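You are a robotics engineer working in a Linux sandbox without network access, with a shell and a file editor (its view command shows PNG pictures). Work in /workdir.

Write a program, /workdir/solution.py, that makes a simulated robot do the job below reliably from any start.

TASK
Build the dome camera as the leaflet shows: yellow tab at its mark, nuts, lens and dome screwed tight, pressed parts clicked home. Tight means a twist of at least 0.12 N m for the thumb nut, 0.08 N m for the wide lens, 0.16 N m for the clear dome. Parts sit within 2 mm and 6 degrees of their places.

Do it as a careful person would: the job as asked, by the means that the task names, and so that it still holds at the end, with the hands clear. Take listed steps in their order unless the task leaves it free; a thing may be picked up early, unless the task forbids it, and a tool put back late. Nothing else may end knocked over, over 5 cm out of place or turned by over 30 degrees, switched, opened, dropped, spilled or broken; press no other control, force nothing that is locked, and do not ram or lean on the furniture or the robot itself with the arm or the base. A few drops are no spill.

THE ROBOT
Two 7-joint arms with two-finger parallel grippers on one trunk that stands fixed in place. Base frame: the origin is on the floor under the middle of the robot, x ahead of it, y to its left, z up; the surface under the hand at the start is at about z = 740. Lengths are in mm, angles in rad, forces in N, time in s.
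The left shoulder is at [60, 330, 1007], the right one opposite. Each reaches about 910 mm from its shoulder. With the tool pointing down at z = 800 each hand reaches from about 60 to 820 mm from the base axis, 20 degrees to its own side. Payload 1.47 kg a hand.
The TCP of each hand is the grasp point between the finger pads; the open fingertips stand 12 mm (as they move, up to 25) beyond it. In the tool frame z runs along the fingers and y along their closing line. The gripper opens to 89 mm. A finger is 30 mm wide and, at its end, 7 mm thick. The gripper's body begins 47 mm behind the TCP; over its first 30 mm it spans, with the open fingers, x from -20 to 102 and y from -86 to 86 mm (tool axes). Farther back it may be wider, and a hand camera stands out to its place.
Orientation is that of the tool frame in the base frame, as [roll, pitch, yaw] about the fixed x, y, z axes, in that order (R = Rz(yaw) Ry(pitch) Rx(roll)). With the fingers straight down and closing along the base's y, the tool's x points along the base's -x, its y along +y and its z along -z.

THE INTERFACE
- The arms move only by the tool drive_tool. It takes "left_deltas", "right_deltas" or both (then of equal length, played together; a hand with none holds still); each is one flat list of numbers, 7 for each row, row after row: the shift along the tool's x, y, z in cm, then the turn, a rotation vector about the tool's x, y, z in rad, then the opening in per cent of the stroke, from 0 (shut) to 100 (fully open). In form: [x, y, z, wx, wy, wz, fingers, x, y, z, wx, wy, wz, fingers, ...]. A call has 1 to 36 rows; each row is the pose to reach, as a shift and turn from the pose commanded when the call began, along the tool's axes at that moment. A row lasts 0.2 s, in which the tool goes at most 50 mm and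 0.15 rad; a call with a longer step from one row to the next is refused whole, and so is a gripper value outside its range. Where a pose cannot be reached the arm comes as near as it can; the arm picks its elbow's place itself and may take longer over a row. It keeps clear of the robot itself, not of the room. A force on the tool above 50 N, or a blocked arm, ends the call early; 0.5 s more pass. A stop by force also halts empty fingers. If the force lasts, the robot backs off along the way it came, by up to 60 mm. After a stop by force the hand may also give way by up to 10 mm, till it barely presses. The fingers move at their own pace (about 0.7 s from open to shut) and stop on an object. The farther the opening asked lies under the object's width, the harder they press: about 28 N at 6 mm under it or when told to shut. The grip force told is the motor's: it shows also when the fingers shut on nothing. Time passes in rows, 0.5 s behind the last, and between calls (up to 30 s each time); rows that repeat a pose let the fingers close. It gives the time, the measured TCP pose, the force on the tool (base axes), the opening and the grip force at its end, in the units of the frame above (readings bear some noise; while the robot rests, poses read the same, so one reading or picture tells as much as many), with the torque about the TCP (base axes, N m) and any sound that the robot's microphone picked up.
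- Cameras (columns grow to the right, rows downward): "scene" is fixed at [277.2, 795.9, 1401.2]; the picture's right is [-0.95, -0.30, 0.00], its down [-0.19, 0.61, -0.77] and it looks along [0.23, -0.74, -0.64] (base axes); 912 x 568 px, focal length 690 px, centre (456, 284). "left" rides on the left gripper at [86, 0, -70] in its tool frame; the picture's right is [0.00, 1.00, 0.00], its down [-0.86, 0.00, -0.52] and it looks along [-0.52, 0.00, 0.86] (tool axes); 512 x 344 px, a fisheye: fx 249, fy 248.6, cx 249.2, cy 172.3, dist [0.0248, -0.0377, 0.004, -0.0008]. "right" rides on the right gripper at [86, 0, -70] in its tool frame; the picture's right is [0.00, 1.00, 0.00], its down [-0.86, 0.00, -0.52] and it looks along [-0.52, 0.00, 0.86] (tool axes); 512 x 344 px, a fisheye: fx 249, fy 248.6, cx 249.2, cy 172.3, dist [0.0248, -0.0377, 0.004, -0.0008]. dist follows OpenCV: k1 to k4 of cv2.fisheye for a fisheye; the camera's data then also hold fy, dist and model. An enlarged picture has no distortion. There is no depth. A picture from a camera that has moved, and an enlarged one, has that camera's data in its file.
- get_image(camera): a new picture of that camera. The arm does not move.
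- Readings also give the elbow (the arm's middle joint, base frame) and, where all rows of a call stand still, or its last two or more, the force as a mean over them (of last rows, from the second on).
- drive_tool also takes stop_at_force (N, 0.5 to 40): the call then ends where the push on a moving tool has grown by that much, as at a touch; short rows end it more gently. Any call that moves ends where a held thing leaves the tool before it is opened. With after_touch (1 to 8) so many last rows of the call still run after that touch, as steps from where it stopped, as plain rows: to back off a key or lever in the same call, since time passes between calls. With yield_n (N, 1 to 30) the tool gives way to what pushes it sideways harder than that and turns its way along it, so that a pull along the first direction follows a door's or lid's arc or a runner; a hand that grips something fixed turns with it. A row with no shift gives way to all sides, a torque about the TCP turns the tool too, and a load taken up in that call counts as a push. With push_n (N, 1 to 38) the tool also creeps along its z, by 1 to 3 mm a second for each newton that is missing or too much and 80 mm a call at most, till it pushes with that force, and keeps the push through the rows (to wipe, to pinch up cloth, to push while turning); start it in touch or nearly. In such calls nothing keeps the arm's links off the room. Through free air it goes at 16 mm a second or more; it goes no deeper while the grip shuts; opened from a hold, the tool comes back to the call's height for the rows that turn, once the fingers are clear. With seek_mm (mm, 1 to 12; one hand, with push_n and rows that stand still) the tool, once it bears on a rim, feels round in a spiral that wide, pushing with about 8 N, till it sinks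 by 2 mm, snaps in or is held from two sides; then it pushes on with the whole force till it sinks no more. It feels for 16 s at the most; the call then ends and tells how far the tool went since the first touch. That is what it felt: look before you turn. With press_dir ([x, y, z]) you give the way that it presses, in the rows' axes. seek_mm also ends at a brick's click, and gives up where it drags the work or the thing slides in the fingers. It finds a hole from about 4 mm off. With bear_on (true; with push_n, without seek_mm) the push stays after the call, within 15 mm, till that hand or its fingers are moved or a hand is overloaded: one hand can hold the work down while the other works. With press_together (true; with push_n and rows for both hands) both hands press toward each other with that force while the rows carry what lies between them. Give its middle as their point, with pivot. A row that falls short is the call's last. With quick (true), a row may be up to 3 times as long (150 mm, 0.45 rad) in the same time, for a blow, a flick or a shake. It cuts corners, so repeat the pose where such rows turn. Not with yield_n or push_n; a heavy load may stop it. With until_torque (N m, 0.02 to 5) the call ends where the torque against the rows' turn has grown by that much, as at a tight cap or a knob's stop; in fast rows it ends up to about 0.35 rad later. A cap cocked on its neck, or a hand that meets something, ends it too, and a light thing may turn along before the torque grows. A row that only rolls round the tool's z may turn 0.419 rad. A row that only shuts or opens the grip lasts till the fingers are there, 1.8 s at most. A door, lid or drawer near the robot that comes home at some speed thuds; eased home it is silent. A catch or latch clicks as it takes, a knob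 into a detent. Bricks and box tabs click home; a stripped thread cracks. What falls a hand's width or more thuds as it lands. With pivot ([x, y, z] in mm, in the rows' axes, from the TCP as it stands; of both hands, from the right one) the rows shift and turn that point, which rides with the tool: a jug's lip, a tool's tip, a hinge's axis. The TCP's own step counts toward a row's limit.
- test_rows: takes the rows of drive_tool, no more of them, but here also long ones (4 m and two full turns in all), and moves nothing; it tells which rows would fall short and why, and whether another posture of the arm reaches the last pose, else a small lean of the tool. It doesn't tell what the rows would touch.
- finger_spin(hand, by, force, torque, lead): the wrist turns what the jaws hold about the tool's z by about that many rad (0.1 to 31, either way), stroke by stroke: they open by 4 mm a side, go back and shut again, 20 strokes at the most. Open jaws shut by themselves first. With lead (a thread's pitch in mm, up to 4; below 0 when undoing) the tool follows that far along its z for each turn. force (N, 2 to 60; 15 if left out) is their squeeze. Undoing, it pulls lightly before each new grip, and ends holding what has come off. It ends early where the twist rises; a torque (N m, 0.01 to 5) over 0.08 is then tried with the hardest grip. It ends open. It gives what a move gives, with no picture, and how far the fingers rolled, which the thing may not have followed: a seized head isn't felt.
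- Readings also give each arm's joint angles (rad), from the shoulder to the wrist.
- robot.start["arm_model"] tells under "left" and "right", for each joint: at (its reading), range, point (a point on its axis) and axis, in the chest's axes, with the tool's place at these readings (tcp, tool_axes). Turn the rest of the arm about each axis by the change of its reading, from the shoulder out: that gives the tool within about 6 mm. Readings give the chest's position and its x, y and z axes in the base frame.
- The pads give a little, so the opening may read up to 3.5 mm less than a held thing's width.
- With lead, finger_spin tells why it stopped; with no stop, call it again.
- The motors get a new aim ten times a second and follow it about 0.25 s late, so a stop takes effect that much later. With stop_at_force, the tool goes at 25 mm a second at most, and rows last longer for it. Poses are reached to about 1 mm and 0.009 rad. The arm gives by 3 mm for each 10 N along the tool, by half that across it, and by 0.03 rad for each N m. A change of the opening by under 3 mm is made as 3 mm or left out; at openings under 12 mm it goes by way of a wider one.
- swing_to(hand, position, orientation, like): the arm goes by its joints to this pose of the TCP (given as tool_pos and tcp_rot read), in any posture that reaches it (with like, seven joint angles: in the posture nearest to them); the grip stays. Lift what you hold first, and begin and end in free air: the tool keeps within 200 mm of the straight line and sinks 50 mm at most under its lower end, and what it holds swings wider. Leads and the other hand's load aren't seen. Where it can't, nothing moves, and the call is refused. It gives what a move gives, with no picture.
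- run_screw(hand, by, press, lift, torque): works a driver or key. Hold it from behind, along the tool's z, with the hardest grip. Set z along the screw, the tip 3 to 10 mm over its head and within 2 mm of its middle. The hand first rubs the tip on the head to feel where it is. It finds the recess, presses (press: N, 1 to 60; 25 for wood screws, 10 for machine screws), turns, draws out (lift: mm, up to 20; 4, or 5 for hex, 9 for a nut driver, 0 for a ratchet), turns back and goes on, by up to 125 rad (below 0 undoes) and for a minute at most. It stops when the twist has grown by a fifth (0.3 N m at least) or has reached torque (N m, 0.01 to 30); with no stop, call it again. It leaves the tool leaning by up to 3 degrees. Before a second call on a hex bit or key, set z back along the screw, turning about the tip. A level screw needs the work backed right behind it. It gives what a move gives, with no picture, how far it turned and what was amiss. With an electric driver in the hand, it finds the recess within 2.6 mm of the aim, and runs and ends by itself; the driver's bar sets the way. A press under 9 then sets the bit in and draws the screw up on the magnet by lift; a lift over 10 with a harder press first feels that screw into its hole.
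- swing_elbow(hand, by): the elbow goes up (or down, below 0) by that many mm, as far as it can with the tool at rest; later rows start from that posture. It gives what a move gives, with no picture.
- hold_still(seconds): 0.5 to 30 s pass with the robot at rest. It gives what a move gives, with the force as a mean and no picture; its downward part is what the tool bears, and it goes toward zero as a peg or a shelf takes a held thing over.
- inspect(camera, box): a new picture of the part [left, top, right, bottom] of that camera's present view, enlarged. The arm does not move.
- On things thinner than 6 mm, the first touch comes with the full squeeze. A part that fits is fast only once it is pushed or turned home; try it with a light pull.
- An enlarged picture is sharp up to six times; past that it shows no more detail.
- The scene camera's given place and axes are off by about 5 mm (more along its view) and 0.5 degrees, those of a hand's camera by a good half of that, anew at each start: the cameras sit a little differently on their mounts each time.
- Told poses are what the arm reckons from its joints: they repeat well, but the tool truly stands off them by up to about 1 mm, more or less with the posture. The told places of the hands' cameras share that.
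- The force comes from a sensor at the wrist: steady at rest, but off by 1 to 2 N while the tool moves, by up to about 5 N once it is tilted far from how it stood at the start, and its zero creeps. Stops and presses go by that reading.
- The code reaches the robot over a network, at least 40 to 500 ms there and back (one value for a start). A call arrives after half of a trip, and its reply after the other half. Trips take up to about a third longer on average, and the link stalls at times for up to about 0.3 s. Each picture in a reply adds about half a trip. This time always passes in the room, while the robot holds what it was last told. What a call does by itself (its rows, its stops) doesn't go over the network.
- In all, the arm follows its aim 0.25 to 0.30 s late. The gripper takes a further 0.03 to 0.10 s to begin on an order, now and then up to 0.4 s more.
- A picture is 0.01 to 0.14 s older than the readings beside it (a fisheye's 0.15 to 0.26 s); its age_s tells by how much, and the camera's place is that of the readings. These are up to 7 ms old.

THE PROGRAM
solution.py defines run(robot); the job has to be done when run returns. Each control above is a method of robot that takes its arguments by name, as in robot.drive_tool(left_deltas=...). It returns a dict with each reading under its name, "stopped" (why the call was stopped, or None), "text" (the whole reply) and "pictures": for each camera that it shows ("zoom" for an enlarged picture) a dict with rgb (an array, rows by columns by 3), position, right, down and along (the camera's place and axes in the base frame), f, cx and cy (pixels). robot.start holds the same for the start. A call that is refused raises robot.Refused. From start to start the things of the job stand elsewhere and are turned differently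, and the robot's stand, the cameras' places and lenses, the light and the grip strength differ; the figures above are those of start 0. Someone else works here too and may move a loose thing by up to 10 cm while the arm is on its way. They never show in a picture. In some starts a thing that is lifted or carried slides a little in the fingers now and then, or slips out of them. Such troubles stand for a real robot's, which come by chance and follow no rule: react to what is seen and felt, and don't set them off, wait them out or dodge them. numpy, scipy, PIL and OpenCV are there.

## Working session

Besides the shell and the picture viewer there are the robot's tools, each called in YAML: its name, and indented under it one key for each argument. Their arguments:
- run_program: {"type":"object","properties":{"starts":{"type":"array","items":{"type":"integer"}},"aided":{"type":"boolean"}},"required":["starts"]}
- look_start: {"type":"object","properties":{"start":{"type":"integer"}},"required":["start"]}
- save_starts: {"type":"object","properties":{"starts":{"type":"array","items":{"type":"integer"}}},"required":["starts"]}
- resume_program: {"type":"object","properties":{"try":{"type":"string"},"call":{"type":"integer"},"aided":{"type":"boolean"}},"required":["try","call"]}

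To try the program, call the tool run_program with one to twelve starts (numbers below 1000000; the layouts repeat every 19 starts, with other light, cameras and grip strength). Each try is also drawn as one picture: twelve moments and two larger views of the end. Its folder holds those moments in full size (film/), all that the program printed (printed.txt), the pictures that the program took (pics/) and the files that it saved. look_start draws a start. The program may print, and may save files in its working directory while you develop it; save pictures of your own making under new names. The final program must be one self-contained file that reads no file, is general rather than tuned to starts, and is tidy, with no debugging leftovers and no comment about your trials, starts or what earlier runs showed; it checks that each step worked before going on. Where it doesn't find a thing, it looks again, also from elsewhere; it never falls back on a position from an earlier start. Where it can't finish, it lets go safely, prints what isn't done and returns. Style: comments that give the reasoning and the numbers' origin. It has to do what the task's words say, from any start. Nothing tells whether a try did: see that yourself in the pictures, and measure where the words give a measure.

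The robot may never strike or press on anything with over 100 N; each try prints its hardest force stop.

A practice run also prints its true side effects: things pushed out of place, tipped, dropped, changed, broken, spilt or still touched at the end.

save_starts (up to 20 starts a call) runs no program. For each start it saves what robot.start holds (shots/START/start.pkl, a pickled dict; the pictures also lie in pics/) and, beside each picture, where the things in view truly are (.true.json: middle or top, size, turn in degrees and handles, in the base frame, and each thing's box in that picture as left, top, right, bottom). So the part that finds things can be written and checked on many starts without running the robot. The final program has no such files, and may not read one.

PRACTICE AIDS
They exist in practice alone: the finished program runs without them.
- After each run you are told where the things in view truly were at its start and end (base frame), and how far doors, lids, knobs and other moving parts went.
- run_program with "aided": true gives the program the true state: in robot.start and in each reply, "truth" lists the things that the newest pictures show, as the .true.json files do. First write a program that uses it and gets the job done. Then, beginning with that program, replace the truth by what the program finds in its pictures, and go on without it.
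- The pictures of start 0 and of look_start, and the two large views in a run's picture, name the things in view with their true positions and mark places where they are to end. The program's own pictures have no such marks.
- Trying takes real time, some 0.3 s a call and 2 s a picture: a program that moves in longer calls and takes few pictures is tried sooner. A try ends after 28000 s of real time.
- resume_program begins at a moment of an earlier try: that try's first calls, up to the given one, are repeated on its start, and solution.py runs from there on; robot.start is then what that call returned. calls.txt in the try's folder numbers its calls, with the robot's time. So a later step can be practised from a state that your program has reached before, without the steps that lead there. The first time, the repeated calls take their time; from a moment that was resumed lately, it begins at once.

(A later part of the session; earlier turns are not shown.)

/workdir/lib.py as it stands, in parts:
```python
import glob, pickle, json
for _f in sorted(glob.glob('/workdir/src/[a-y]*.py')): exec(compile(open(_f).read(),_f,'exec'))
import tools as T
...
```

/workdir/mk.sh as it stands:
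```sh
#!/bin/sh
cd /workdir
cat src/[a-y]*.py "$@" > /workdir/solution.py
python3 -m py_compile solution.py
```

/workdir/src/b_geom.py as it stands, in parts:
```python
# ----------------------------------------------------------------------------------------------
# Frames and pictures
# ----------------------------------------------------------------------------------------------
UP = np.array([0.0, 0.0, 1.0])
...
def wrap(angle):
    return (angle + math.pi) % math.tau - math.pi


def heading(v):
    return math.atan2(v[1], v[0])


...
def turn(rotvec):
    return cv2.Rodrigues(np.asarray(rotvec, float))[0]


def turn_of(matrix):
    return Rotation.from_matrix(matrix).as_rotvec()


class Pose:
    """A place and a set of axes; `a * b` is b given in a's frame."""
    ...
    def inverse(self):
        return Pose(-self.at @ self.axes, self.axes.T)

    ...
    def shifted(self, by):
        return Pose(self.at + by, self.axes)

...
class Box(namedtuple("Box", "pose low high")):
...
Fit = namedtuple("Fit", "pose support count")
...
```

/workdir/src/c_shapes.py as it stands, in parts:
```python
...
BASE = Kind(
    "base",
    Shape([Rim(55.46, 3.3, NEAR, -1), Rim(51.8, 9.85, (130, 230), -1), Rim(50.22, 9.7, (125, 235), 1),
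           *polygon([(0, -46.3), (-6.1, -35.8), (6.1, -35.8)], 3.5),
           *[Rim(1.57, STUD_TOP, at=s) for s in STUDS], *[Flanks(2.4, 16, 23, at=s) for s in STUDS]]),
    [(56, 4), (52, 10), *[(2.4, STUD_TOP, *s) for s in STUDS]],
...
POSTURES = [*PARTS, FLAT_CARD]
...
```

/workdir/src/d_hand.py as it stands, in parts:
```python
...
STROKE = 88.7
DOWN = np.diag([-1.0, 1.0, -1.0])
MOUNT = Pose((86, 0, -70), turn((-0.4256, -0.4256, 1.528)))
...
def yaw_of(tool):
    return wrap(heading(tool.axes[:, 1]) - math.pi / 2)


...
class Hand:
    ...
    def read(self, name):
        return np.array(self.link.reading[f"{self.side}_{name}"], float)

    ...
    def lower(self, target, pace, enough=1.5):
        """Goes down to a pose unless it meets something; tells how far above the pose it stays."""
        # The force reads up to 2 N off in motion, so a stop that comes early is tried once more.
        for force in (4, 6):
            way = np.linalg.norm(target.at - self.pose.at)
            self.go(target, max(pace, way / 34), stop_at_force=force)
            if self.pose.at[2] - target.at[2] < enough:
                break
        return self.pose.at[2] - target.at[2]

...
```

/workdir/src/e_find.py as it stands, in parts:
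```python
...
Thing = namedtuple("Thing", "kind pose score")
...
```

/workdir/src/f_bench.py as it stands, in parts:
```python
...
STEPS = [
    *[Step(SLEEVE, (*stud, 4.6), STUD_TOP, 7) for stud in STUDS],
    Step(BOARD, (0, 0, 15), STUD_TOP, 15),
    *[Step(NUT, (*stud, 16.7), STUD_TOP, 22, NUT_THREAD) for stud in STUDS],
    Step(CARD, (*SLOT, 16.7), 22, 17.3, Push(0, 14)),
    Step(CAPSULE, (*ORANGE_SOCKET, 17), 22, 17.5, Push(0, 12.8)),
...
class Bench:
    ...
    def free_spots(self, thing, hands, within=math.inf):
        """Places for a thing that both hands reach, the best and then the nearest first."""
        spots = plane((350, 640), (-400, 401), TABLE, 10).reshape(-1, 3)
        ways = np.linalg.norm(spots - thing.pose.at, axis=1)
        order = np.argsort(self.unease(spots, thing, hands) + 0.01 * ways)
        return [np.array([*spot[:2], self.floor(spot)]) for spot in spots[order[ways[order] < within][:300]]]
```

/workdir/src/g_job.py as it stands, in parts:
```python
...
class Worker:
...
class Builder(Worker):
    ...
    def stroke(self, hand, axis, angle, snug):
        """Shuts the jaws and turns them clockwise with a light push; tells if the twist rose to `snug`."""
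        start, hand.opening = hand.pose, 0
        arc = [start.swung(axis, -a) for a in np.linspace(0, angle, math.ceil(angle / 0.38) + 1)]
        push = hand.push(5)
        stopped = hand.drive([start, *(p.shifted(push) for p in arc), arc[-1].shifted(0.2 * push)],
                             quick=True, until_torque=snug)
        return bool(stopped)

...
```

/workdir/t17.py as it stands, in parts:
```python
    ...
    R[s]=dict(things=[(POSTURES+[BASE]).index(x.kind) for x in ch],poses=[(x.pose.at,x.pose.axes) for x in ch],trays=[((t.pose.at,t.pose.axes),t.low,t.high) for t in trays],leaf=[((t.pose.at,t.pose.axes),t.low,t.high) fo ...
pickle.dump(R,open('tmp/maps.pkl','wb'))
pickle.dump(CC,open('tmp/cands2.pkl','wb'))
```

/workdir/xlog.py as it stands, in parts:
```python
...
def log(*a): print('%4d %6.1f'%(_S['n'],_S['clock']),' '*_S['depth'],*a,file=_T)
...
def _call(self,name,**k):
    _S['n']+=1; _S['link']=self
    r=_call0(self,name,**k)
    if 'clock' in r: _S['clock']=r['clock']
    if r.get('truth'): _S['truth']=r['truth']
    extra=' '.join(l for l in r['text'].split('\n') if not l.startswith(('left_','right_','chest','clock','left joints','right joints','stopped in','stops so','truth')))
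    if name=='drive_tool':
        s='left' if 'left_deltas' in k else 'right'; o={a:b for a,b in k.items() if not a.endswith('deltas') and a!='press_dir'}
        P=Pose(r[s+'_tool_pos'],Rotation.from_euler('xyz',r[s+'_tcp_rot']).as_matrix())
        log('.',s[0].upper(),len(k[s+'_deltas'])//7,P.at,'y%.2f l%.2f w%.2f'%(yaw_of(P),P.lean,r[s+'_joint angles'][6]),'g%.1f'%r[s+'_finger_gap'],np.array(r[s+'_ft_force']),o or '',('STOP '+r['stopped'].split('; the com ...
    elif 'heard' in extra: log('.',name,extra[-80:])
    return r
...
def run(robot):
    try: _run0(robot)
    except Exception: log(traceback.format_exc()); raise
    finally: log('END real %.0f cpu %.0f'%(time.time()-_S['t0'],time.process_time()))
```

```bash
cd /workdir && cat > mock.py <<'EOF'
import sys,os,pickle,glob
os.makedirs('tmp/mock',exist_ok=True)
src=''.join(open(f).read() for f in sorted(glob.glob('src/[a-y]*.py')))
maps=pickle.load(open('tmp/maps.pkl','rb'))
exec(compile(src,'src','exec'))
def slide_onto(v,s,p,r): return p
def turn_onto(v,s,p,r): return p
def best_of(v,s,p): return p[2]
def settle(s,p,*a,**k): return Fit(p,1,50)
def mount_from_fingers(v): return Pose(MOUNT.at,MOUNT.axes),1
def learn(self,views):
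    m=maps[START]; K=POSTURES+[BASE]
    self.trays=[Box(Pose(*p),l,h) for p,l,h in m['trays']]; self.leaflet=[Box(Pose(*p),l,h) for p,l,h in m['leaf']]; self.table=m['table']
    if not self.work:
        T=[Thing(K[i],Pose(*p),1) for i,p in zip(m['things'],m['poses'])]
        self.loose=[t for t in T if t.kind is not BASE]; self.work=[t.pose for t in T if t.kind is BASE][0]
    return []
Bench.learn=learn
Hand.holds=lambda s,w: True
_low=Hand.lower
def low(self,t,pace,enough=1.5):
    if enough>4: t=t.shifted(3*UP)
    _low(self,t,pace,enough); return 3.0 if enough>4 else 0.0
Hand.lower=low
TW=[0]
def tw(s,p): TW[0]+=0.05; return TW[0]
Hand.twist=tw
class Robot:
    class Refused(Exception): pass
    def __init__(s):
        s.P={'left':Pose((373,273,1084),DOWN),'right':Pose((446,-122,1048),DOWN)}; s.g={'left':88.7,'right':88.7}; s.t=0; s.n=0; s.pics=0; s.strokes=0
        s.start=s.reply(); s.start['pictures']={k:dict(f=249,fy=249,cx=249,cy=172,dist=[0,0,0,0]) for k in s.P}
    def w(s,k):
        o=1 if k=='left' else -1; p=s.P[k]
        return wrap((yaw_of(p)-heading(p.at-(60,330*o,0)))*o-2.78)
    def reply(s,stopped=None):
        r=dict(text='',stopped=stopped,clock=round(s.t,1))
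        for k,p in s.P.items():
            r.update({k+'_tool_pos':list(p.at),k+'_tcp_rot':list(Rotation.from_matrix(p.axes).as_euler('xyz')),k+'_finger_gap':s.g[k],k+'_ft_force':[0,0,0],k+'_torque':[0,0,0],k+'_joint angles':[0]*6+[s.w(k)]})
        return r
    def drive_tool(s,**k):
        side='left' if 'left_deltas' in k else 'right'; R=np.array(k[side+'_deltas']).reshape(-1,7); m=3 if k.get('quick') else 1
        assert len(R)<=36,len(R)
        P0=s.P[side]; last=P0; w=s.w(side)
        for r in R:
            P=P0*Pose(r[:3]*10,turn(r[3:6])); d=last.inverse()*P
            assert np.linalg.norm(d.at)<=50*m and np.linalg.norm(turn_of(d.axes))<=0.15*m,(d.at,turn_of(d.axes)); last=P
            s.P[side]=P
            if abs(s.w(side)-w)>3 or abs(s.w(side))>3.05: s.wr=getattr(s,'wr',0)+1; log('WRIST',w,s.w(side))
            w=s.w(side); s.t+=max(0.2,np.linalg.norm(d.at)/25 if 'stop_at_force' in k else 0)
        s.g[side]=R[-1,6]*STROKE/100; s.t+=0.8; s.n+=1
        if 'until_torque' in k:
            s.strokes+=1
            if s.strokes%15==0: return s.reply('torque')
        return s.reply()
    def inspect(s,camera,box):
        A=(s.P[camera]*MOUNT).axes; s.t+=0.6; s.pics+=1
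        return dict(text='',pictures=dict(zoom=dict(rgb=np.zeros((9,9,3),np.uint8),f=500,cx=4,cy=4,right=A[:,0],down=A[:,1],along=A[:,2])))
os.chdir('tmp/mock')
exec(compile(open('/workdir/xlog.py').read(),'xlog','exec'))
for START in [int(a) for a in sys.argv[1:]] or maps:
    _T=open('trace%d.txt'%START,'w',buffering=1)
    r=Robot(); t=time.process_time(); run(r)
    L=open('trace%d.txt'%START).read().split('\n')
    import re as _re
    picks=[_re.search(r'Plan\(([\d.]+) (\w+) ([a-z ]+)',l).groups() for l in L if 'PICK' in l]
    print(START,'t %.0f calls %d pics %d cpu %.0f wr %d'%(r.t,r.n,r.pics,time.process_time()-t,getattr(r,'wr',0)),' '.join('%s%s:%.0f'%(h[0].upper(),n.split()[-1][:4],float(c)) for c,h,n in picks))
EOF
timeout 570 python3 mock.py 2>&1 | tail -40
```

```text
Traceback (most recent call last):
  File "/workdir/mock.py", line 63, in <module>
    r=Robot(); t=time.process_time(); run(r)
                                      ~~~^^^
  File "xlog", line 91, in run
  File "src", line 1623, in run
  File "src", line 1610, in build
  File "xlog", line 58, in f
    return dict(text='',pictures=dict(zoom=dict(rgb=np.zeros((9,9,3),np.uint8),f=500,cx=4,cy=4,right=A[:,0],down=A[:,1],along=A[:,2])))
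           ^^^^^^^^^^^^^^^
  File "src", line 1583, in do
  File "src", line 1402, in place_base
  File "src", line 1394, in work_spot
  File "src", line 1164, in free_spots
  File "src", line 1155, in unease
cv2.error: OpenCV(4.12.0) :-1: error: (-5:Bad argument) in function 'pointPolygonTest'
> Overload resolution failed:
>  - Can't parse 'pt'. Sequence item with index 0 has a wrong type
>  - Can't parse 'pt'. Sequence item with index 0 has a wrong type
```

```bash
cd /workdir && sed -i 's/spots = plane((350, 640), (-400, 401), TABLE, 10)/spots = plane((350, 640), (-400, 401), TABLE, 10.0)/' src/f_bench.py && wc -l src/*.py && timeout 570 python3 mock.py 2>&1 | tail -40
```

```text
   12 src/a_head.py
  345 src/b_geom.py
  152 src/c_shapes.py
  281 src/d_hand.py
  187 src/e_find.py
  190 src/f_bench.py
  458 src/g_job.py
 1625 total
The dome camera is built.
20 t 1509 calls 689 pics 164 cpu 11 wr 0 Lslee:21 Lslee:21 Rslee:21 Lboar:0 Lboar:0 Lnut:1 Lboar:1 Lnut:13 Lboar:0 Lnut:1 Lcard:16 Lcard:0 Lcard:25 Rcaps:4 Rcaps:8 Lmicr:10 Lmodu:16 Rring:0 Rlens:0 Rseal:64 Rhous:0 Rline:1 Rdome:0
The dome camera is built.
21 t 1500 calls 680 pics 163 cpu 9 wr 0 Rslee:21 Lslee:21 Lslee:23 Lboar:0 Lboar:0 Lnut:1 Lboar:1 Lnut:13 Lboar:0 Lnut:1 Lcard:0 Rcard:0 Lcard:25 Lcaps:8 Lmicr:10 Lmodu:1 Rring:0 Rlens:0 Lseal:63 Rhous:0 Rline:1 Rdome:0
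The dome camera is built.
22 t 1477 calls 673 pics 163 cpu 9 wr 0 Lslee:21 Lslee:21 Rslee:23 Lboar:0 Lboar:0 Lnut:1 Lboar:1 Lnut:13 Lboar:0 Lnut:1 Lcard:1 Lcard:0 Lcard:25 Lcaps:9 Rmicr:10 Lmodu:0 Rring:0 Rlens:0 Lseal:63 Rhous:0 Rline:1 Rdome:0
The dome camera is built.
29 t 1490 calls 676 pics 163 cpu 9 wr 0 Rslee:21 Lslee:21 Lslee:21 Lboar:0 Lboar:0 Lnut:1 Lboar:1 Lnut:13 Lboar:0 Lnut:1 Lcard:1 Rcard:0 Rcard:25 Lcaps:8 Lmicr:14 Lmodu:5 Lring:0 Rlens:1 Rseal:64 Rhous:0 Rline:1 Rdome:0
The dome camera is built.
30 t 1498 calls 678 pics 163 cpu 10 wr 0 Lslee:21 Lslee:21 Lslee:21 Lboar:1 Lboar:0 Lnut:1 Lboar:1 Lnut:13 Lboar:0 Lnut:3 Lcard:2 Rcard:0 Rcard:25 Lcaps:9 Lmicr:10 Lmodu:1 Lring:0 Rlens:0 Rseal:63 Rhous:0 Lline:1 Rdome:0
The dome camera is built.
31 t 1491 calls 682 pics 164 cpu 10 wr 0 Lslee:21 Lslee:21 Lslee:21 Lboar:24 Lboar:1 Lnut:1 Lboar:1 Lnut:13 Lboar:0 Lnut:1 Lcard:12 Lcard:0 Lcard:25 Lcaps:8 Lmicr:10 Lmodu:0 Rring:0 Rlens:0 Rseal:64 Rhous:0 Lline:1 Rdome:6 Ldome:0
The dome camera is built.
32 t 1485 calls 672 pics 163 cpu 9 wr 0 Lslee:21 Lslee:21 Lslee:24 Lboar:1 Lboar:1 Lnut:1 Lboar:1 Lnut:13 Lboar:0 Lnut:2 Rcard:0 Lcard:0 Lcard:25 Lcaps:8 Lmicr:10 Lmodu:0 Rring:0 Rlens:0 Rseal:64 Rhous:0 Rline:1 Rdome:0
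The dome camera is built.
33 t 1484 calls 673 pics 162 cpu 10 wr 0 Rbase:0 Lslee:21 Rslee:21 Lslee:21 Lboar:0 Rboar:0 Rnut:1 Lnut:13 Lboar:0 Lnut:1 Rcard:1 Lcard:0 Lcard:25 Lcaps:8 Lmicr:16 Lmodu:15 Rring:1 Rlens:0 Rseal:64 Rhous:0 Rline:1 Rdome:0
The dome camera is built.
34 t 1497 calls 680 pics 164 cpu 14 wr 0 Lbase:0 Rslee:21 Lslee:21 Lslee:22 Lboar:0 Lboar:0 Lnut:1 Lboar:1 Lnut:13 Lboar:0 Lnut:1 Lcard:52 Lcard:0 Lcard:25 Rcaps:8 Lmicr:10 Lmodu:1 Rring:0 Rlens:0 Rseal:64 Rhous:0 Lline:1 Rdome:0
The dome camera is built.
35 t 1529 calls 691 pics 165 cpu 15 wr 0 Lbase:0 Lslee:21 Lslee:21 Lslee:21 Lboar:0 Lboar:1 Lnut:1 Lboar:1 Lnut:13 Rboar:1 Rnut:2 Lcard:0 Rcard:0 Lcard:26 Lcaps:8 Lmicr:4 Lmicr:10 Lmodu:27 Rring:1 Rlens:0 Rseal:63 Rhous:0 Rline:1 Rdome:1
The dome camera is built.
36 t 1487 calls 676 pics 163 cpu 10 wr 0 Lslee:21 Lslee:21 Lslee:21 Lboar:1 Lboar:1 Lnut:1 Lboar:1 Lnut:13 Lboar:0 Lnut:1 Lcard:0 Lcard:0 Lcard:25 Lcaps:9 Lmicr:10 Rmodu:0 Rring:0 Rlens:0 Rseal:64 Rhous:0 Rline:1 Rdome:30
The dome camera is built.
37 t 1475 calls 671 pics 163 cpu 12 wr 0 Rslee:21 Lslee:21 Lslee:21 Lboar:1 Lboar:0 Lnut:1 Lboar:1 Lnut:13 Lboar:0 Lnut:1 Lcard:0 Rcard:0 Rcard:25 Lcaps:9 Rmicr:10 Lmodu:1 Lring:0 Rlens:1 Rseal:64 Rhous:0 Rline:1 Rdome:0
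```

```bash
cd /workdir && cat > xcfg.py <<'EOF'
STEPS[:]=STEPS[:5]
_w0=Worker.withdraw; _S['tr']=0
def _w(self):
    _S['tr']+=1
    if _S['tr']>3: raise SystemExit('too many troubles')
    _w0(self)
Worker.withdraw=_w
EOF
sed -i "s/raise SystemExit('too many troubles')/raise RuntimeError('too many troubles')/" xcfg.py; ./mk.sh xlog.py xcfg.py
```

```text
(no output)
```

run_program:
  starts: [23,24,25,26,27,28]
  aided: true

```text
start 23: the program crashed; ended at 989 s after 455 calls; force stops 0; side effects: none; picture: runs/035_start23/film.png
truly, at the start (base frame, mm): camera base middle [632.0, -99.0, 752.0], turned -98.0 degrees; spacer sleeve middle [413.0, 284.0, 745.0], turned -43.0 degrees; spacer sleeve middle [490.0, 185.0, 753.0], turned -118.0 degrees; spacer sleeve middle [704.0, -9.0, 745.0], turned -177.0 degrees; round board middle [692.0, 223.0, 763.0], turned -129.0 degrees; drying capsule middle [551.0, 147.0, 755.0], turned 77.0 degrees; light seal middle [545.0, -224.0, 753.0], turned -143.0 degrees; dome liner middle [510.0, -120.0, 752.0], turned -29.0 degrees; thumb nut middle [490.0, -40.0, 746.0], turned -111.0 degrees; thumb nut middle [627.0, 122.0, 754.0], turned 70.0 degrees; thumb nut middle [595.0, 193.0, 754.0], turned 0.0 degrees; microphone middle [602.0, -5.0, 747.0], turned 2.0 degrees; radio card middle [766.0, -164.0, 743.0], turned -75.0 degrees; night module middle [499.0, 248.0, 758.0], turned -97.0 degrees; infrared ring middle [467.0, -244.0, 755.0], turned -88.0 degrees; wide lens middle [477.0, -353.0, 754.0], turned -59.0 degrees
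truly, at the end (base frame, mm): camera base middle [561.0, -74.0, 752.0], turned -20.0 degrees; spacer sleeve middle [574.0, -38.0, 749.0], turned -63.0 degrees; spacer sleeve middle [525.0, -85.0, 749.0], turned -75.0 degrees; spacer sleeve middle [581.0, -105.0, 749.0], turned -126.0 degrees; round board middle [562.0, -73.0, 770.0], turned -20.0 degrees; drying capsule middle [551.0, 147.0, 755.0], turned 77.0 degrees; light seal middle [545.0, -224.0, 753.0], turned -143.0 degrees; dome liner middle [503.0, -129.0, 752.0], turned -31.0 degrees; thumb nut middle [490.0, -40.0, 746.0], turned -111.0 degrees; thumb nut middle [574.0, -38.0, 763.0], turned 26.0 degrees; thumb nut middle [595.0, 193.0, 754.0], turned 0.0 degrees; microphone middle [602.0, -5.0, 747.0], turned 2.0 degrees; radio card middle [766.0, -164.0, 743.0], turned -75.0 degrees; night module middle [499.0, 248.0, 758.0], turned -97.0 degrees; infrared ring middle [467.0, -244.0, 755.0], turned -88.0 degrees; wide lens middle [477.0, -353.0, 754.0], turned -59.0 degrees
spacer sleeve: the fingers do not get round the part
spacer sleeve: the fingers do not get round the part
spacer sleeve: the fingers do not get round the part
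thumb nut: the thumb nut does not get tight
Traceback (most recent call last):
  File "solution.py", line 1610, in build
    self.do(step, clicks)
    ~~~~~~~^^^^^^^^^^^^^^
  File "solution.py", line 1683, in f
    try: r=f0(self,*a,**k)
           ~~^^^^^^^^^^^^^
  File "solution.py", line 1593, in do
    self.screw_home(hand, step)
    ~~~~~~~~~~~~~~~^^^^^^^^^^^^
  File "solution.py", line 1578, in screw_home
    raise Trouble(f"the {step.kind.name} does not get tight")
<run_path>.Trouble: the thumb nut does not get tight

During handling of the above exception, another exception occurred:

Traceback (most recent call last):
  File "solution.py", line 1716, in run
    try: _run0(robot)
         ~~~~~^^^^^^^
  File "solution.py", line 1623, in run
    undone = builder.build()
  File "solution.py", line 1615, in build
    self.withdraw()
    ~~~~~~~~~~~~~^^
  File "solution.py", line 1723, in _w
    if _S['tr']>3: raise RuntimeError('too many troubles')
                   ^^^^^^^^^^^^^^^^^^^^^^^^^^^^^^^^^^^^^^^
RuntimeError: too many troubles

start 24: the program crashed; ended at 1321 s after 644 calls; force stops 0; side effects: none; picture: runs/035_start24/film.png
truly, at the start (base frame, mm): camera base middle [433.0, -72.0, 752.0], turned -170.0 degrees; spacer sleeve middle [576.0, -89.0, 745.0], turned -100.0 degrees; spacer sleeve middle [261.0, 314.0, 745.0], turned -31.0 degrees; spacer sleeve middle [251.0, 156.0, 745.0], turned 109.0 degrees; round board middle [490.0, 256.0, 763.0], turned -177.0 degrees; drying capsule middle [257.0, 274.0, 747.0], turned 20.0 degrees; light seal middle [567.0, -133.0, 745.0], turned -170.0 degrees; dome liner middle [315.0, -146.0, 752.0], turned -160.0 degrees; thumb nut middle [550.0, 3.0, 746.0], turned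 125.0 degrees; thumb nut middle [424.0, 153.0, 754.0], turned -64.0 degrees; thumb nut middle [503.0, 176.0, 754.0], turned -162.0 degrees; microphone middle [420.0, 370.0, 747.0], turned 85.0 degrees; radio card middle [533.0, -47.0, 743.0], turned 125.0 degrees; night module middle [498.0, 95.0, 758.0], turned -54.0 degrees; infrared ring middle [359.0, -253.0, 755.0], turned 7.0 degrees; wide lens middle [240.0, -345.0, 746.0], turned 143.0 degrees
truly, at the end (base frame, mm): camera base middle [426.0, -57.0, 752.0], turned -173.0 degrees; spacer sleeve middle [453.0, -30.0, 749.0], turned -90.0 degrees; spacer sleeve middle [394.0, -37.0, 749.0], turned -89.0 degrees; spacer sleeve middle [432.0, -95.0, 749.0], turned 106.0 degrees; round board middle [426.0, -56.0, 770.0], turned -173.0 degrees; drying capsule middle [257.0, 274.0, 747.0], turned 20.0 degrees; light seal middle [567.0, -133.0, 745.0], turned -170.0 degrees; dome liner middle [315.0, -146.0, 752.0], turned -160.0 degrees; thumb nut middle [431.0, -94.0, 763.0], turned -112.0 degrees; thumb nut middle [424.0, 153.0, 754.0], turned -64.0 degrees; thumb nut middle [503.0, 176.0, 754.0], turned -162.0 degrees; microphone middle [420.0, 370.0, 747.0], turned 85.0 degrees; radio card middle [533.0, -47.0, 743.0], turned 125.0 degrees; night module middle [498.0, 95.0, 758.0], turned -54.0 degrees; infrared ring middle [359.0, -253.0, 755.0], turned 7.0 degrees; wide lens middle [240.0, -345.0, 746.0], turned 143.0 degrees
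spacer sleeve: the fingers do not get round the part
thumb nut: the thumb nut does not get tight
thumb nut: the thumb nut does not get tight
thumb nut: the thumb nut does not get tight
Traceback (most recent call last):
  File "solution.py", line 1610, in build
    self.do(step, clicks)
    ~~~~~~~^^^^^^^^^^^^^^
  File "solution.py", line 1683, in f
    try: r=f0(self,*a,**k)
           ~~^^^^^^^^^^^^^
  File "solution.py", line 1593, in do
    self.screw_home(hand, step)
    ~~~~~~~~~~~~~~~^^^^^^^^^^^^
  File "solution.py", line 1578, in screw_home
    raise Trouble(f"the {step.kind.name} does not get tight")
<run_path>.Trouble: the thumb nut does not get tight

During handling of the above exception, another exception occurred:

Traceback (most recent call last):
  File "solution.py", line 1716, in run
    try: _run0(robot)
         ~~~~~^^^^^^^
  File "solution.py", line 1623, in run
    undone = builder.build()
  File "solution.py", line 1615, in build
    self.withdraw()
    ~~~~~~~~~~~~~^^
  File "solution.py", line 1723, in _w
    if _S['tr']>3: raise RuntimeError('too many troubles')
                   ^^^^^^^^^^^^^^^^^^^^^^^^^^^^^^^^^^^^^^^
RuntimeError: too many troubles

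start 25: the program ran to its end; ended at 608 s after 285 calls; force stops 0; side effects: none; picture: runs/035_start25/film.png
truly, at the start (base frame, mm): camera base middle [534.0, -89.0, 752.0], turned 177.0 degrees; spacer sleeve middle [518.0, 0.0, 745.0], turned 58.0 degrees; spacer sleeve middle [663.0, 19.0, 745.0], turned 41.0 degrees; spacer sleeve middle [671.0, -24.0, 745.0], turned 150.0 degrees; round board middle [687.0, 245.0, 763.0], turned -166.0 degrees; drying capsule middle [480.0, 237.0, 747.0], turned 78.0 degrees; light seal middle [595.0, -400.0, 753.0], turned 18.0 degrees; dome liner middle [681.0, -213.0, 760.0], turned 127.0 degrees; thumb nut middle [562.0, 121.0, 754.0], turned -85.0 degrees; thumb nut middle [584.0, 194.0, 754.0], turned 17.0 degrees; thumb nut middle [542.0, 291.0, 754.0], turned -65.0 degrees; microphone middle [507.0, 158.0, 755.0], turned -4.0 degrees; radio card middle [727.0, -86.0, 743.0], turned 51.0 degrees; night module middle [778.0, -91.0, 750.0], turned 70.0 degrees; infrared ring middle [598.0, -322.0, 755.0], turned -87.0 degrees; wide lens middle [468.0, -296.0, 746.0], turned -141.0 degrees
truly, at the end (base frame, mm): camera base middle [525.0, -71.0, 752.0], turned -158.0 degrees; spacer sleeve middle [539.0, -106.0, 749.0], turned 103.0 degrees; round board middle [524.0, -70.0, 770.0], turned -158.0 degrees; drying capsule middle [480.0, 237.0, 747.0], turned 78.0 degrees; light seal middle [595.0, -400.0, 753.0], turned 18.0 degrees; dome liner middle [681.0, -213.0, 760.0], turned 127.0 degrees; thumb nut middle [539.0, -106.0, 767.0], turned -59.0 degrees; thumb nut middle [584.0, 194.0, 754.0], turned 17.0 degrees; thumb nut middle [542.0, 291.0, 754.0], turned -65.0 degrees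; microphone middle [507.0, 158.0, 755.0], turned -4.0 degrees; radio card middle [727.0, -86.0, 743.0], turned 51.0 degrees; night module middle [778.0, -91.0, 750.0], turned 70.0 degrees; infrared ring middle [598.0, -322.0, 755.0], turned -87.0 degrees; wide lens middle [468.0, -296.0, 746.0], turned -141.0 degrees; camera shell middle [716.0, -389.0, 768.0], turned 123.0 degrees; clear dome middle [664.0, -101.0, 763.0], turned -2.0 degrees
The dome camera is built.

start 26: the program crashed; ended at 735 s after 360 calls; force stops 0; side effects: none; picture: runs/035_start26/film.png
truly, at the start (base frame, mm): camera base middle [518.0, 4.0, 752.0], turned 91.0 degrees; spacer sleeve middle [475.0, 91.0, 745.0], turned -41.0 degrees; spacer sleeve middle [367.0, 284.0, 753.0], turned -95.0 degrees; spacer sleeve middle [489.0, 225.0, 753.0], turned -19.0 degrees; round board middle [529.0, 312.0, 763.0], turned -108.0 degrees; drying capsule middle [656.0, 455.0, 747.0], turned 62.0 degrees; light seal middle [475.0, -307.0, 753.0], turned 165.0 degrees; dome liner middle [307.0, -135.0, 752.0], turned -111.0 degrees; thumb nut middle [427.0, 230.0, 754.0], turned -128.0 degrees; thumb nut middle [433.0, 281.0, 754.0], turned 135.0 degrees; thumb nut middle [417.0, 324.0, 754.0], turned 65.0 degrees; microphone middle [440.0, 476.0, 747.0], turned 122.0 degrees; radio card middle [321.0, 111.0, 743.0], turned 145.0 degrees; night module middle [370.0, 7.0, 750.0], turned -56.0 degrees; infrared ring middle [457.0, -159.0, 755.0], turned -178.0 degrees; wide lens middle [428.0, -235.0, 754.0], turned -91.0 degrees
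truly, at the end (base frame, mm): camera base middle [523.0, 7.0, 752.0], turned -25.0 degrees; spacer sleeve middle [487.0, -2.0, 749.0], turned -169.0 degrees; spacer sleeve middle [540.0, -27.0, 749.0], turned 119.0 degrees; spacer sleeve middle [540.0, 41.0, 749.0], turned -162.0 degrees; round board middle [523.0, 6.0, 770.0], turned -25.0 degrees; drying capsule middle [656.0, 455.0, 747.0], turned 62.0 degrees; light seal middle [475.0, -307.0, 753.0], turned 165.0 degrees; dome liner middle [307.0, -135.0, 752.0], turned -111.0 degrees; thumb nut middle [427.0, 230.0, 754.0], turned -128.0 degrees; thumb nut middle [540.0, 41.0, 767.0], turned -17.0 degrees; thumb nut middle [417.0, 324.0, 754.0], turned 65.0 degrees; microphone middle [440.0, 476.0, 747.0], turned 122.0 degrees; radio card middle [321.0, 111.0, 743.0], turned 145.0 degrees; night module middle [370.0, 7.0, 750.0], turned -56.0 degrees; infrared ring middle [457.0, -159.0, 755.0], turned -178.0 degrees; wide lens middle [428.0, -235.0, 754.0], turned -91.0 degrees
thumb nut: the thumb nut stands 3.4 mm too high
thumb nut: the left hand does not reach its place
thumb nut: the left hand does not reach its place
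thumb nut: the left hand does not reach its place
Traceback (most recent call last):
  File "solution.py", line 1610, in build
    self.do(step, clicks)
    ~~~~~~~^^^^^^^^^^^^^^
  File "solution.py", line 1683, in f
    try: r=f0(self,*a,**k)
           ~~^^^^^^^^^^^^^
  File "solution.py", line 1587, in do
    self.approach(hand, hand.hanging(*bench.work.at[:2] + (20, 0), 0))
    ~~~~~~~~~~~~~^^^^^^^^^^^^^^^^^^^^^^^^^^^^^^^^^^^^^^^^^^^^^^^^^^^^^
  File "solution.py", line 1219, in approach
    self.move_over(hand, tool)
    ~~~~~~~~~~~~~~^^^^^^^^^^^^
  File "solution.py", line 1209, in move_over
    raise Trouble(f"the {hand.side} hand does not reach its place")
<run_path>.Trouble: the left hand does not reach its place

During handling of the above exception, another exception occurred:

Traceback (most recent call last):
  File "solution.py", line 1716, in run
    try: _run0(robot)
         ~~~~~^^^^^^^
  File "solution.py", line 1623, in run
    undone = builder.build()
  File "solution.py", line 1615, in build
    self.withdraw()
    ~~~~~~~~~~~~~^^
  File "solution.py", line 1723, in _w
    if _S['tr']>3: raise RuntimeError('too many troubles')
                   ^^^^^^^^^^^^^^^^^^^^^^^^^^^^^^^^^^^^^^^
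RuntimeError: too many troubles

start 27: the program crashed; ended at 949 s after 398 calls; force stops 0; side effects: none; picture: runs/035_start27/film.png
truly, at the start (base frame, mm): camera base middle [626.0, 67.0, 752.0], turned 149.0 degrees; spacer sleeve middle [470.0, 444.0, 753.0], turned -157.0 degrees; spacer sleeve middle [581.0, 290.0, 753.0], turned 162.0 degrees; spacer sleeve middle [659.0, 216.0, 753.0], turned 126.0 degrees; round board middle [672.0, 385.0, 763.0], turned 154.0 degrees; drying capsule middle [807.0, 284.0, 747.0], turned 113.0 degrees; light seal middle [446.0, 22.0, 745.0], turned 46.0 degrees; dome liner middle [512.0, -226.0, 760.0], turned 70.0 degrees; thumb nut middle [607.0, 258.0, 754.0], turned -13.0 degrees; thumb nut middle [541.0, 330.0, 754.0], turned -178.0 degrees; thumb nut middle [534.0, 450.0, 754.0], turned -6.0 degrees; microphone middle [502.0, 250.0, 755.0], turned 147.0 degrees; radio card middle [413.0, 390.0, 743.0], turned 91.0 degrees; night module middle [699.0, 273.0, 758.0], turned 119.0 degrees; infrared ring middle [471.0, 100.0, 747.0], turned 89.0 degrees; wide lens middle [509.0, -139.0, 754.0], turned -64.0 degrees
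truly, at the end (base frame, mm): camera base middle [570.0, 36.0, 752.0], turned -9.0 degrees; spacer sleeve middle [596.0, 9.0, 749.0], turned -2.0 degrees; spacer sleeve middle [575.0, 73.0, 749.0], turned -25.0 degrees; round board middle [570.0, 35.0, 770.0], turned -9.0 degrees; drying capsule middle [807.0, 284.0, 747.0], turned 113.0 degrees; light seal middle [446.0, 22.0, 745.0], turned 46.0 degrees; dome liner middle [512.0, -226.0, 760.0], turned 70.0 degrees; thumb nut middle [607.0, 258.0, 754.0], turned -13.0 degrees; thumb nut middle [576.0, 74.0, 763.0], turned 138.0 degrees; thumb nut middle [534.0, 450.0, 754.0], turned -6.0 degrees; microphone middle [502.0, 250.0, 755.0], turned 147.0 degrees; radio card middle [413.0, 390.0, 743.0], turned 91.0 degrees; night module middle [699.0, 273.0, 758.0], turned 119.0 degrees; infrared ring middle [471.0, 100.0, 747.0], turned 89.0 degrees; wide lens middle [509.0, -139.0, 754.0], turned -64.0 degrees; camera shell middle [673.0, -239.0, 768.0], turned -154.0 degrees
thumb nut: the fingers do not get round the part
thumb nut: the left hand does not reach its place
thumb nut: the left hand does not reach its place
thumb nut: the left hand does not reach its place
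Traceback (most recent call last):
  File "solution.py", line 1608, in build
    self.survey()
    ~~~~~~~~~~~^^
  File "solution.py", line 1683, in f
    try: r=f0(self,*a,**k)
           ~~^^^^^^^^^^^^^
  File "solution.py", line 1226, in survey
    self.park(self.other(hand))
    ~~~~~~~~~^^^^^^^^^^^^^^^^^^
  File "solution.py", line 1215, in park
    self.move_over(hand, Pose(spot, tool_axes(yaw - hand.outward * 0.4 * hand.wrist)))
    ~~~~~~~~~~~~~~^^^^^^^^^^^^^^^^^^^^^^^^^^^^^^^^^^^^^^^^^^^^^^^^^^^^^^^^^^^^^^^^^^^^
  File "solution.py", line 1209, in move_over
    raise Trouble(f"the {hand.side} hand does not reach its place")
<run_path>.Trouble: the left hand does not reach its place

During handling of the above exception, another exception occurred:

Traceback (most recent call last):
  File "solution.py", line 1716, in run
    try: _run0(robot)
         ~~~~~^^^^^^^
  File "solution.py", line 1623, in run
    undone = builder.build()
  File "solution.py", line 1615, in build
    self.withdraw()
    ~~~~~~~~~~~~~^^
  File "solution.py", line 1723, in _w
    if _S['tr']>3: raise RuntimeError('too many troubles')
                   ^^^^^^^^^^^^^^^^^^^^^^^^^^^^^^^^^^^^^^^
RuntimeError: too many troubles

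start 28: the program crashed; ended at 1104 s after 532 calls; force stops 0; side effects: dome nut1 is still touched; picture: runs/035_start28/film.png
truly, at the start (base frame, mm): camera base middle [506.0, -92.0, 752.0], turned -176.0 degrees; spacer sleeve middle [326.0, -123.0, 745.0], turned -116.0 degrees; spacer sleeve middle [548.0, 317.0, 745.0], turned -74.0 degrees; spacer sleeve middle [418.0, 203.0, 753.0], turned -123.0 degrees; round board middle [559.0, 159.0, 763.0], turned -142.0 degrees; drying capsule middle [410.0, 249.0, 755.0], turned -134.0 degrees; light seal middle [322.0, -478.0, 745.0], turned -77.0 degrees; dome liner middle [524.0, -302.0, 760.0], turned 31.0 degrees; thumb nut middle [527.0, 13.0, 754.0], turned -173.0 degrees; thumb nut middle [444.0, 103.0, 754.0], turned 11.0 degrees; thumb nut middle [429.0, 162.0, 754.0], turned 154.0 degrees; microphone middle [388.0, -73.0, 747.0], turned -22.0 degrees; radio card middle [607.0, 13.0, 751.0], turned 95.0 degrees; night module middle [659.0, -104.0, 750.0], turned 64.0 degrees; infrared ring middle [333.0, -319.0, 747.0], turned -97.0 degrees; wide lens middle [398.0, -420.0, 754.0], turned -20.0 degrees
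truly, at the end (base frame, mm): camera base middle [509.0, -91.0, 752.0], turned -160.0 degrees; spacer sleeve middle [523.0, -127.0, 749.0], turned -108.0 degrees; spacer sleeve middle [530.0, -59.0, 749.0], turned -92.0 degrees; spacer sleeve middle [474.0, -79.0, 749.0], turned -133.0 degrees; round board middle [509.0, -90.0, 770.0], turned -160.0 degrees; drying capsule middle [410.0, 249.0, 755.0], turned -134.0 degrees; light seal middle [322.0, -478.0, 745.0], turned -77.0 degrees; dome liner middle [524.0, -302.0, 760.0], turned 31.0 degrees; thumb nut middle [527.0, 13.0, 754.0], turned -173.0 degrees; thumb nut middle [522.0, -127.0, 765.0], turned -136.0 degrees; thumb nut middle [429.0, 162.0, 754.0], turned 154.0 degrees; microphone middle [388.0, -73.0, 747.0], turned -22.0 degrees; radio card middle [607.0, 13.0, 751.0], turned 95.0 degrees; night module middle [659.0, -104.0, 750.0], turned 64.0 degrees; infrared ring middle [333.0, -319.0, 747.0], turned -97.0 degrees; wide lens middle [398.0, -420.0, 754.0], turned -20.0 degrees
spacer sleeve: the spacer sleeve is not where it was
thumb nut: the thumb nut does not get tight
thumb nut: the thumb nut does not get tight
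thumb nut: the left hand does not reach its place
Traceback (most recent call last):
  File "solution.py", line 1610, in build
    self.do(step, clicks)
    ~~~~~~~^^^^^^^^^^^^^^
  File "solution.py", line 1683, in f
    try: r=f0(self,*a,**k)
           ~~^^^^^^^^^^^^^
  File "solution.py", line 1593, in do
    self.screw_home(hand, step)
    ~~~~~~~~~~~~~~~^^^^^^^^^^^^
  File "solution.py", line 1576, in screw_home
    if self.tighten(hand, step):
       ~~~~~~~~~~~~^^^^^^^^^^^^
  File "solution.py", line 1683, in f
    try: r=f0(self,*a,**k)
           ~~^^^^^^^^^^^^^
  File "solution.py", line 1559, in tighten
    self.hold_down(helper, axis.yaw, step)
    ~~~~~~~~~~~~~~^^^^^^^^^^^^^^^^^^^^^^^^
  File "solution.py", line 1683, in f
    try: r=f0(self,*a,**k)
           ~~^^^^^^^^^^^^^
  File "solution.py", line 1540, in hold_down
    self.move_over(hand, tool * Pose((0, 0, -80)))
    ~~~~~~~~~~~~~~^^^^^^^^^^^^^^^^^^^^^^^^^^^^^^^^
  File "solution.py", line 1209, in move_over
    raise Trouble(f"the {hand.side} hand does not reach its place")
<run_path>.Trouble: the left hand does not reach its place

During handling of the above exception, another exception occurred:

Traceback (most recent call last):
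  File "solution.py", line 1716, in run
    try: _run0(robot)
         ~~~~~^^^^^^^
  File "solution.py", line 1623, in run
    undone = builder.build()
  File "solution.py", line 1615, in build
    self.withdraw()
    ~~~~~~~~~~~~~^^
  File "solution.py", line 1723, in _w
    if _S['tr']>3: raise RuntimeError('too many troubles')
                   ^^^^^^^^^^^^^^^^^^^^^^^^^^^^^^^^^^^^^^^
RuntimeError: too many troubles
```

```bash
cd /workdir; tail -qn1 runs/035_*/trace.txt; grep -h "CAL\|LEARN" runs/035_*/trace.txt | cut -c1-170 | head -30; sed -n '/DO spacer/,$p' runs/035_start25/trace.txt | head -48 | cut -c1-200
```

```text
 455  988.9  END real 2390 cpu 115
 644 1321.1  END real 3540 cpu 154
 285  607.5  END real 1608 cpu 39
 360  735.4  END real 1579 cpu 92
 398  949.1  END real 2234 cpu 75
 532 1103.8  END real 2727 cpu 110
   9   14.1   CAL [ 87.18   0.85 -66.74] sup 0.97
  34   57.1   CAL [ 85.78  -0.89 -69.01] sup 0.98
  49   88.0   LEARN 12 missing [] work (array([632.86, -99.15, 741.27]), -1.71) leaflet [(np.float64(802.0), 0.01)] trays 2
  93  193.2   LEARN 12 missing [] work (array([633.18, -99.12, 741.46]), -1.71) leaflet [(np.float64(802.0), 0.01)] trays 2
 139  311.1   LEARN 12 missing [] work (array([ 632.87, -100.08,  741.42]), -1.71) leaflet [(np.float64(801.0), 0.01)] trays 2
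 183  412.1   LEARN 12 missing [] work (array([633.47, -99.67, 741.56]), -1.71) leaflet [(np.float64(801.0), 0.01)] trays 2
   9   12.3   CAL [ 85.67  -2.06 -69.08] sup 0.94
  34   56.5   CAL [ 85.91  -3.37 -65.45] sup 0.99
  49   84.6   LEARN 12 missing ['night module'] work (array([431.99, -72.18, 740.45]), -2.96) leaflet [(np.float64(663.0), 0.16)] trays 2
  92  212.5   LEARN 24 missing [] work (array([431.99, -72.18, 740.45]), -2.96) leaflet [(np.float64(664.0), 0.16)] trays 2
 168  380.8   LEARN 12 missing [] work (array([433.  , -71.87, 740.6 ]), -2.95) leaflet [(np.float64(664.0), 0.16)] trays 2
 385  799.4   LEARN 12 missing [] work (array([428.53, -74.32, 741.28]), -2.95) leaflet [(np.float64(664.0), 0.16)] trays 2
 533 1091.7   LEARN 12 missing [] work (array([426.54, -62.34, 741.13]), -2.97) leaflet [(np.float64(664.0), 0.16)] trays 2
   9   14.2   CAL [ 85.59   0.72 -67.35] sup 0.97
  34   65.2   CAL [ 87.76   1.12 -72.09] sup 0.98
  49   97.8   LEARN 12 missing [] work (array([533.49, -89.29, 740.5 ]), 3.08) leaflet [(np.float64(860.0), -0.02)] trays 2
   9   13.3   CAL [ 81.92   1.61 -61.94] sup 0.97
  35   54.9   CAL [ 88.37  -0.45 -68.29] sup 0.99
  51   82.6   LEARN 12 missing [] work (array([517.73,   5.21, 740.14]), 1.59) leaflet [(np.float64(724.0), 0.04)] trays 2
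 269  519.2   LEARN 12 missing [] work (array([522.6 ,   5.87, 739.5 ]), -0.43) leaflet [(np.float64(724.0), 0.04)] trays 2
 313  613.7   LEARN 12 missing [] work (array([522.52,   5.67, 739.48]), -0.43) leaflet [(np.float64(723.0), 0.04)] trays 2
 357  709.0   LEARN 12 missing [] work (array([522.64,   5.58, 739.35]), -0.43) leaflet [(np.float64(724.0), 0.04)] trays 2
   9   15.3   CAL [ 87.19  -0.23 -70.66] sup 0.98
  35   69.3   CAL [ 88.46  -1.85 -74.14] sup 0.97
  51   99.3   LEARN 12 missing [] work (array([625.37,  67.7 , 740.92]), 2.6) leaflet [(np.float64(835.0), 0.01)] trays 2
 328  747.1   LEARN 12 missing [] work (array([570.03,  37.36, 741.14]), -0.15) leaflet [(np.float64(835.0), 0.01)] trays 2
 371  862.5   LEARN 12 missing [] work (array([569.77,  37.42, 741.22]), -0.15) leaflet [(np.float64(835.0), 0.01)] trays 2
   9   12.6   CAL [ 87.91  -0.09 -69.94] sup 0.98
  34   51.5   CAL [ 83.91   3.24 -70.19] sup 0.95
  48   77.8   LEARN 12 missing [] work (array([505.2 , -92.14, 741.22]), -3.07) leaflet [(np.float64(747.0), -0.16)] trays 2
  49   97.8  DO spacer sleeve@[ 0.  37.5  4.6] 0
  49   97.8   PICK Plan(20.6 right spacer sleeve[518.  -0. 740.] y1.05 held[ 0.    0.   29.84] lean0.00 -> (array([ 531.35, -126.73,  747.49]), 0.73))
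  50  131.3    . R 15 [517.5  -0.5 826.5] y1.05 l0.00 w1.99 g21.2 [0.3 0.1 0.1]   
  51  131.3     FIT spacer sleeve view 51 [517.56   0.1  739.89] yaw 60.0 lean 0.000 sup 1.00 n 125 moved [-0.74  0.59 -0.27] 0.0 true-fit [ 0.44 -0.1   0.11] yaw -2.0
  51  131.3    CLOSE_ON right [517.56   0.1  769.73] 13
  52  133.3     . R 2 [517.6  -0.6 826.6] y1.05 l0.01 w1.99 g21.2 [0.4 0.1 0. ]   
  52  133.3     LOWER [517.56   0.1  769.73] 5
  53  136.8      . R 13 [518.4  -0.  769.4] y1.05 l0.00 w1.99 g21.2 [ 0.3 -0.2  0.3] {'stop_at_force': 4}  
  53  136.8     = lower -0.331
  54  138.4     . R 3 [517.5   1.2 770.9] y1.05 l0.00 w1.99 g21.2 [0.3 0.2 0.2]   
  55  139.9     . R 3 [517.   -0.3 768.6] y1.05 l0.00 w1.99 g21.2 [0.3 0.2 0.2]   
  56  141.4     . R 1 [517.1  -0.2 768.7] y1.05 l0.00 w1.99 g12.9 [0.4 0.2 0.2]   
  57  144.6   . R 11 [ 557.3 -103.8  806.3] y0.73 l0.01 w2.09 g12.9 [0.2 0.1 0.3]   
  58  144.6    FIT spacer sleeve view 58 [ 557.69 -103.61  777.45] yaw 41.7 lean 0.013 sup 1.00 n 100 moved [ 0.08  0.12 -0.04] 0.0 true-fit [0.31 0.61 0.55] yaw -1.7
  59  144.6    FIT base view 59 [533.63 -89.74 739.9 ] yaw 177.0 lean 0.001 sup 0.96 n 314 moved [ 0.15 -0.45 -0.61] 0.2 true-fit [0.37 0.74 0.1 ] yaw 0.0
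  59  144.6   INSERT right spacer sleeve@[ 0.  37.5  4.6] [ 531.24 -127.59  775.75]
  60  147.7    . R 3 [ 531.4 -128.   806.4] y0.73 l0.00 w2.01 g12.9 [0.2 0.3 0.2]   
  60  147.7    LOWER [ 531.24 -127.59  795.25] 5
  61  149.4     . R 4 [ 530.5 -128.   795.1] y0.74 l0.00 w2.00 g12.9 [0.4 0.  0.2] {'stop_at_force': 4}  
  61  149.4    = lower -0.148
  62  151.0    . R 3 [ 531.7 -126.9  795.1] y0.73 l0.01 w2.02 g12.9 [0.4 0.3 0.3]   
  63  152.5    . R 3 [ 531.4 -127.7  795.5] y0.73 l0.00 w2.01 g12.9 [0.4 0.3 0.2]   
  63  152.5    LOWER [ 531.24 -127.59  772.75] 1.200 5.500
  64  154.6     . R 20 [ 531.7 -127.7  791.7] y0.73 l0.00 w2.01 g12.9 [0.1 0.  0.4] {'stop_at_force': 4} STOP stopped in row 6 (right hand): the force on the tool changed by as much as was asked 
  65  156.5     . R 17 [ 531.7 -127.7  791.8] y0.74 l0.00 w2.00 g12.9 [0.4 0.4 0.2] {'stop_at_force': 6} STOP stopped in row 5 (right hand): the force on the tool changed by as much as was asked 
  65  156.5    = lower 19.052
  66  157.8    . R 2 [ 531.5 -127.7  794.8] y0.74 l0.00 w2.00 g12.9 [0.6 0.2 0.1]   
  67  159.4    . R 3 [ 531.6 -127.8  796. ] y0.73 l0.00 w2.01 g12.9 [0.3 0.1 0.3]   
  68  160.9    . R 3 [ 532.6 -127.1  795.1] y0.73 l0.01 w2.02 g12.9 [0.1 0.1 0.3]   
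  69  162.5    . R 3 [ 531.7 -127.9  795.2] y0.74 l0.00 w2.00 g12.9 [0.1 0.2 0.3]   
  69  162.5    LOWER [ 532.04 -127.59  772.75] 1.200 5.500
  70  164.5     . R 20 [ 531.4 -127.9  791.7] y0.74 l0.00 w2.00 g12.9 [-0.1 -0.2  0.3] {'stop_at_force': 4} STOP stopped in row 6 (right hand): the force on the tool changed by as much as was asked 
  71  166.2     . R 17 [ 531.5 -127.8  791.8] y0.74 l0.00 w2.00 g12.9 [ 0.1 -0.1  0.4] {'stop_at_force': 6} STOP stopped in row 4 (right hand): the force on the tool changed by as much as was asked 
  71  166.2    = lower 19.052
  72  167.6    . R 2 [ 531.7 -127.6  795. ] y0.74 l0.00 w2.00 g12.9 [0.5 0.2 0.2]   
  73  169.2    . R 3 [ 531.4 -126.6  795. ] y0.73 l0.01 w2.02 g12.9 [0.3 0.1 0.1]   
  74  170.7    . R 3 [ 531.5 -126.9  795.3] y0.73 l0.00 w2.02 g12.9 [0.5 0.2 0. ]   
  74  170.7    LOWER [ 531.64 -126.9   772.75] 1.200 5.500
  75  173.0     . R 20 [ 531.4 -127.4  791.6] y0.73 l0.00 w2.02 g12.9 [0.2 0.  0.2] {'stop_at_force': 4} STOP stopped in row 7 (right hand): the force on the tool changed by as much as was asked 
  76  174.7     . R 17 [ 531.3 -127.1  791.6] y0.74 l0.01 w2.01 g12.9 [ 0.1 -0.4  0.2] {'stop_at_force': 6} STOP stopped in row 4 (right hand): the force on the tool changed by as much as was asked 
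  76  174.7    = lower 18.852
  77  176.1    . R 2 [ 531.4 -127.2  795.5] y0.74 l0.01 w2.01 g12.9 [0.3 0.1 0.3]   
  78  177.7    . R 3 [ 531.1 -126.9  795.3] y0.73 l0.01 w2.02 g12.9 [0.5 0.1 0.6]   
  78  177.7    LOWER [ 530.84 -126.9   772.75] 1.200 5.500
  79  179.8     . R 20 [ 531.4 -127.1  791.7] y0.73 l0.01 w2.02 g12.9 [0.3 0.  0.4] {'stop_at_force': 4} STOP stopped in row 6 (right hand): the force on the tool changed by as much as was asked 
  80  184.1     . R 17 [ 530.8 -126.4  776.2] y0.74 l0.01 w2.01 g12.9 [0.6 0.6 5. ] {'stop_at_force': 6}  
  80  184.1    = lower 3.452
  80  184.1   = insert True
```

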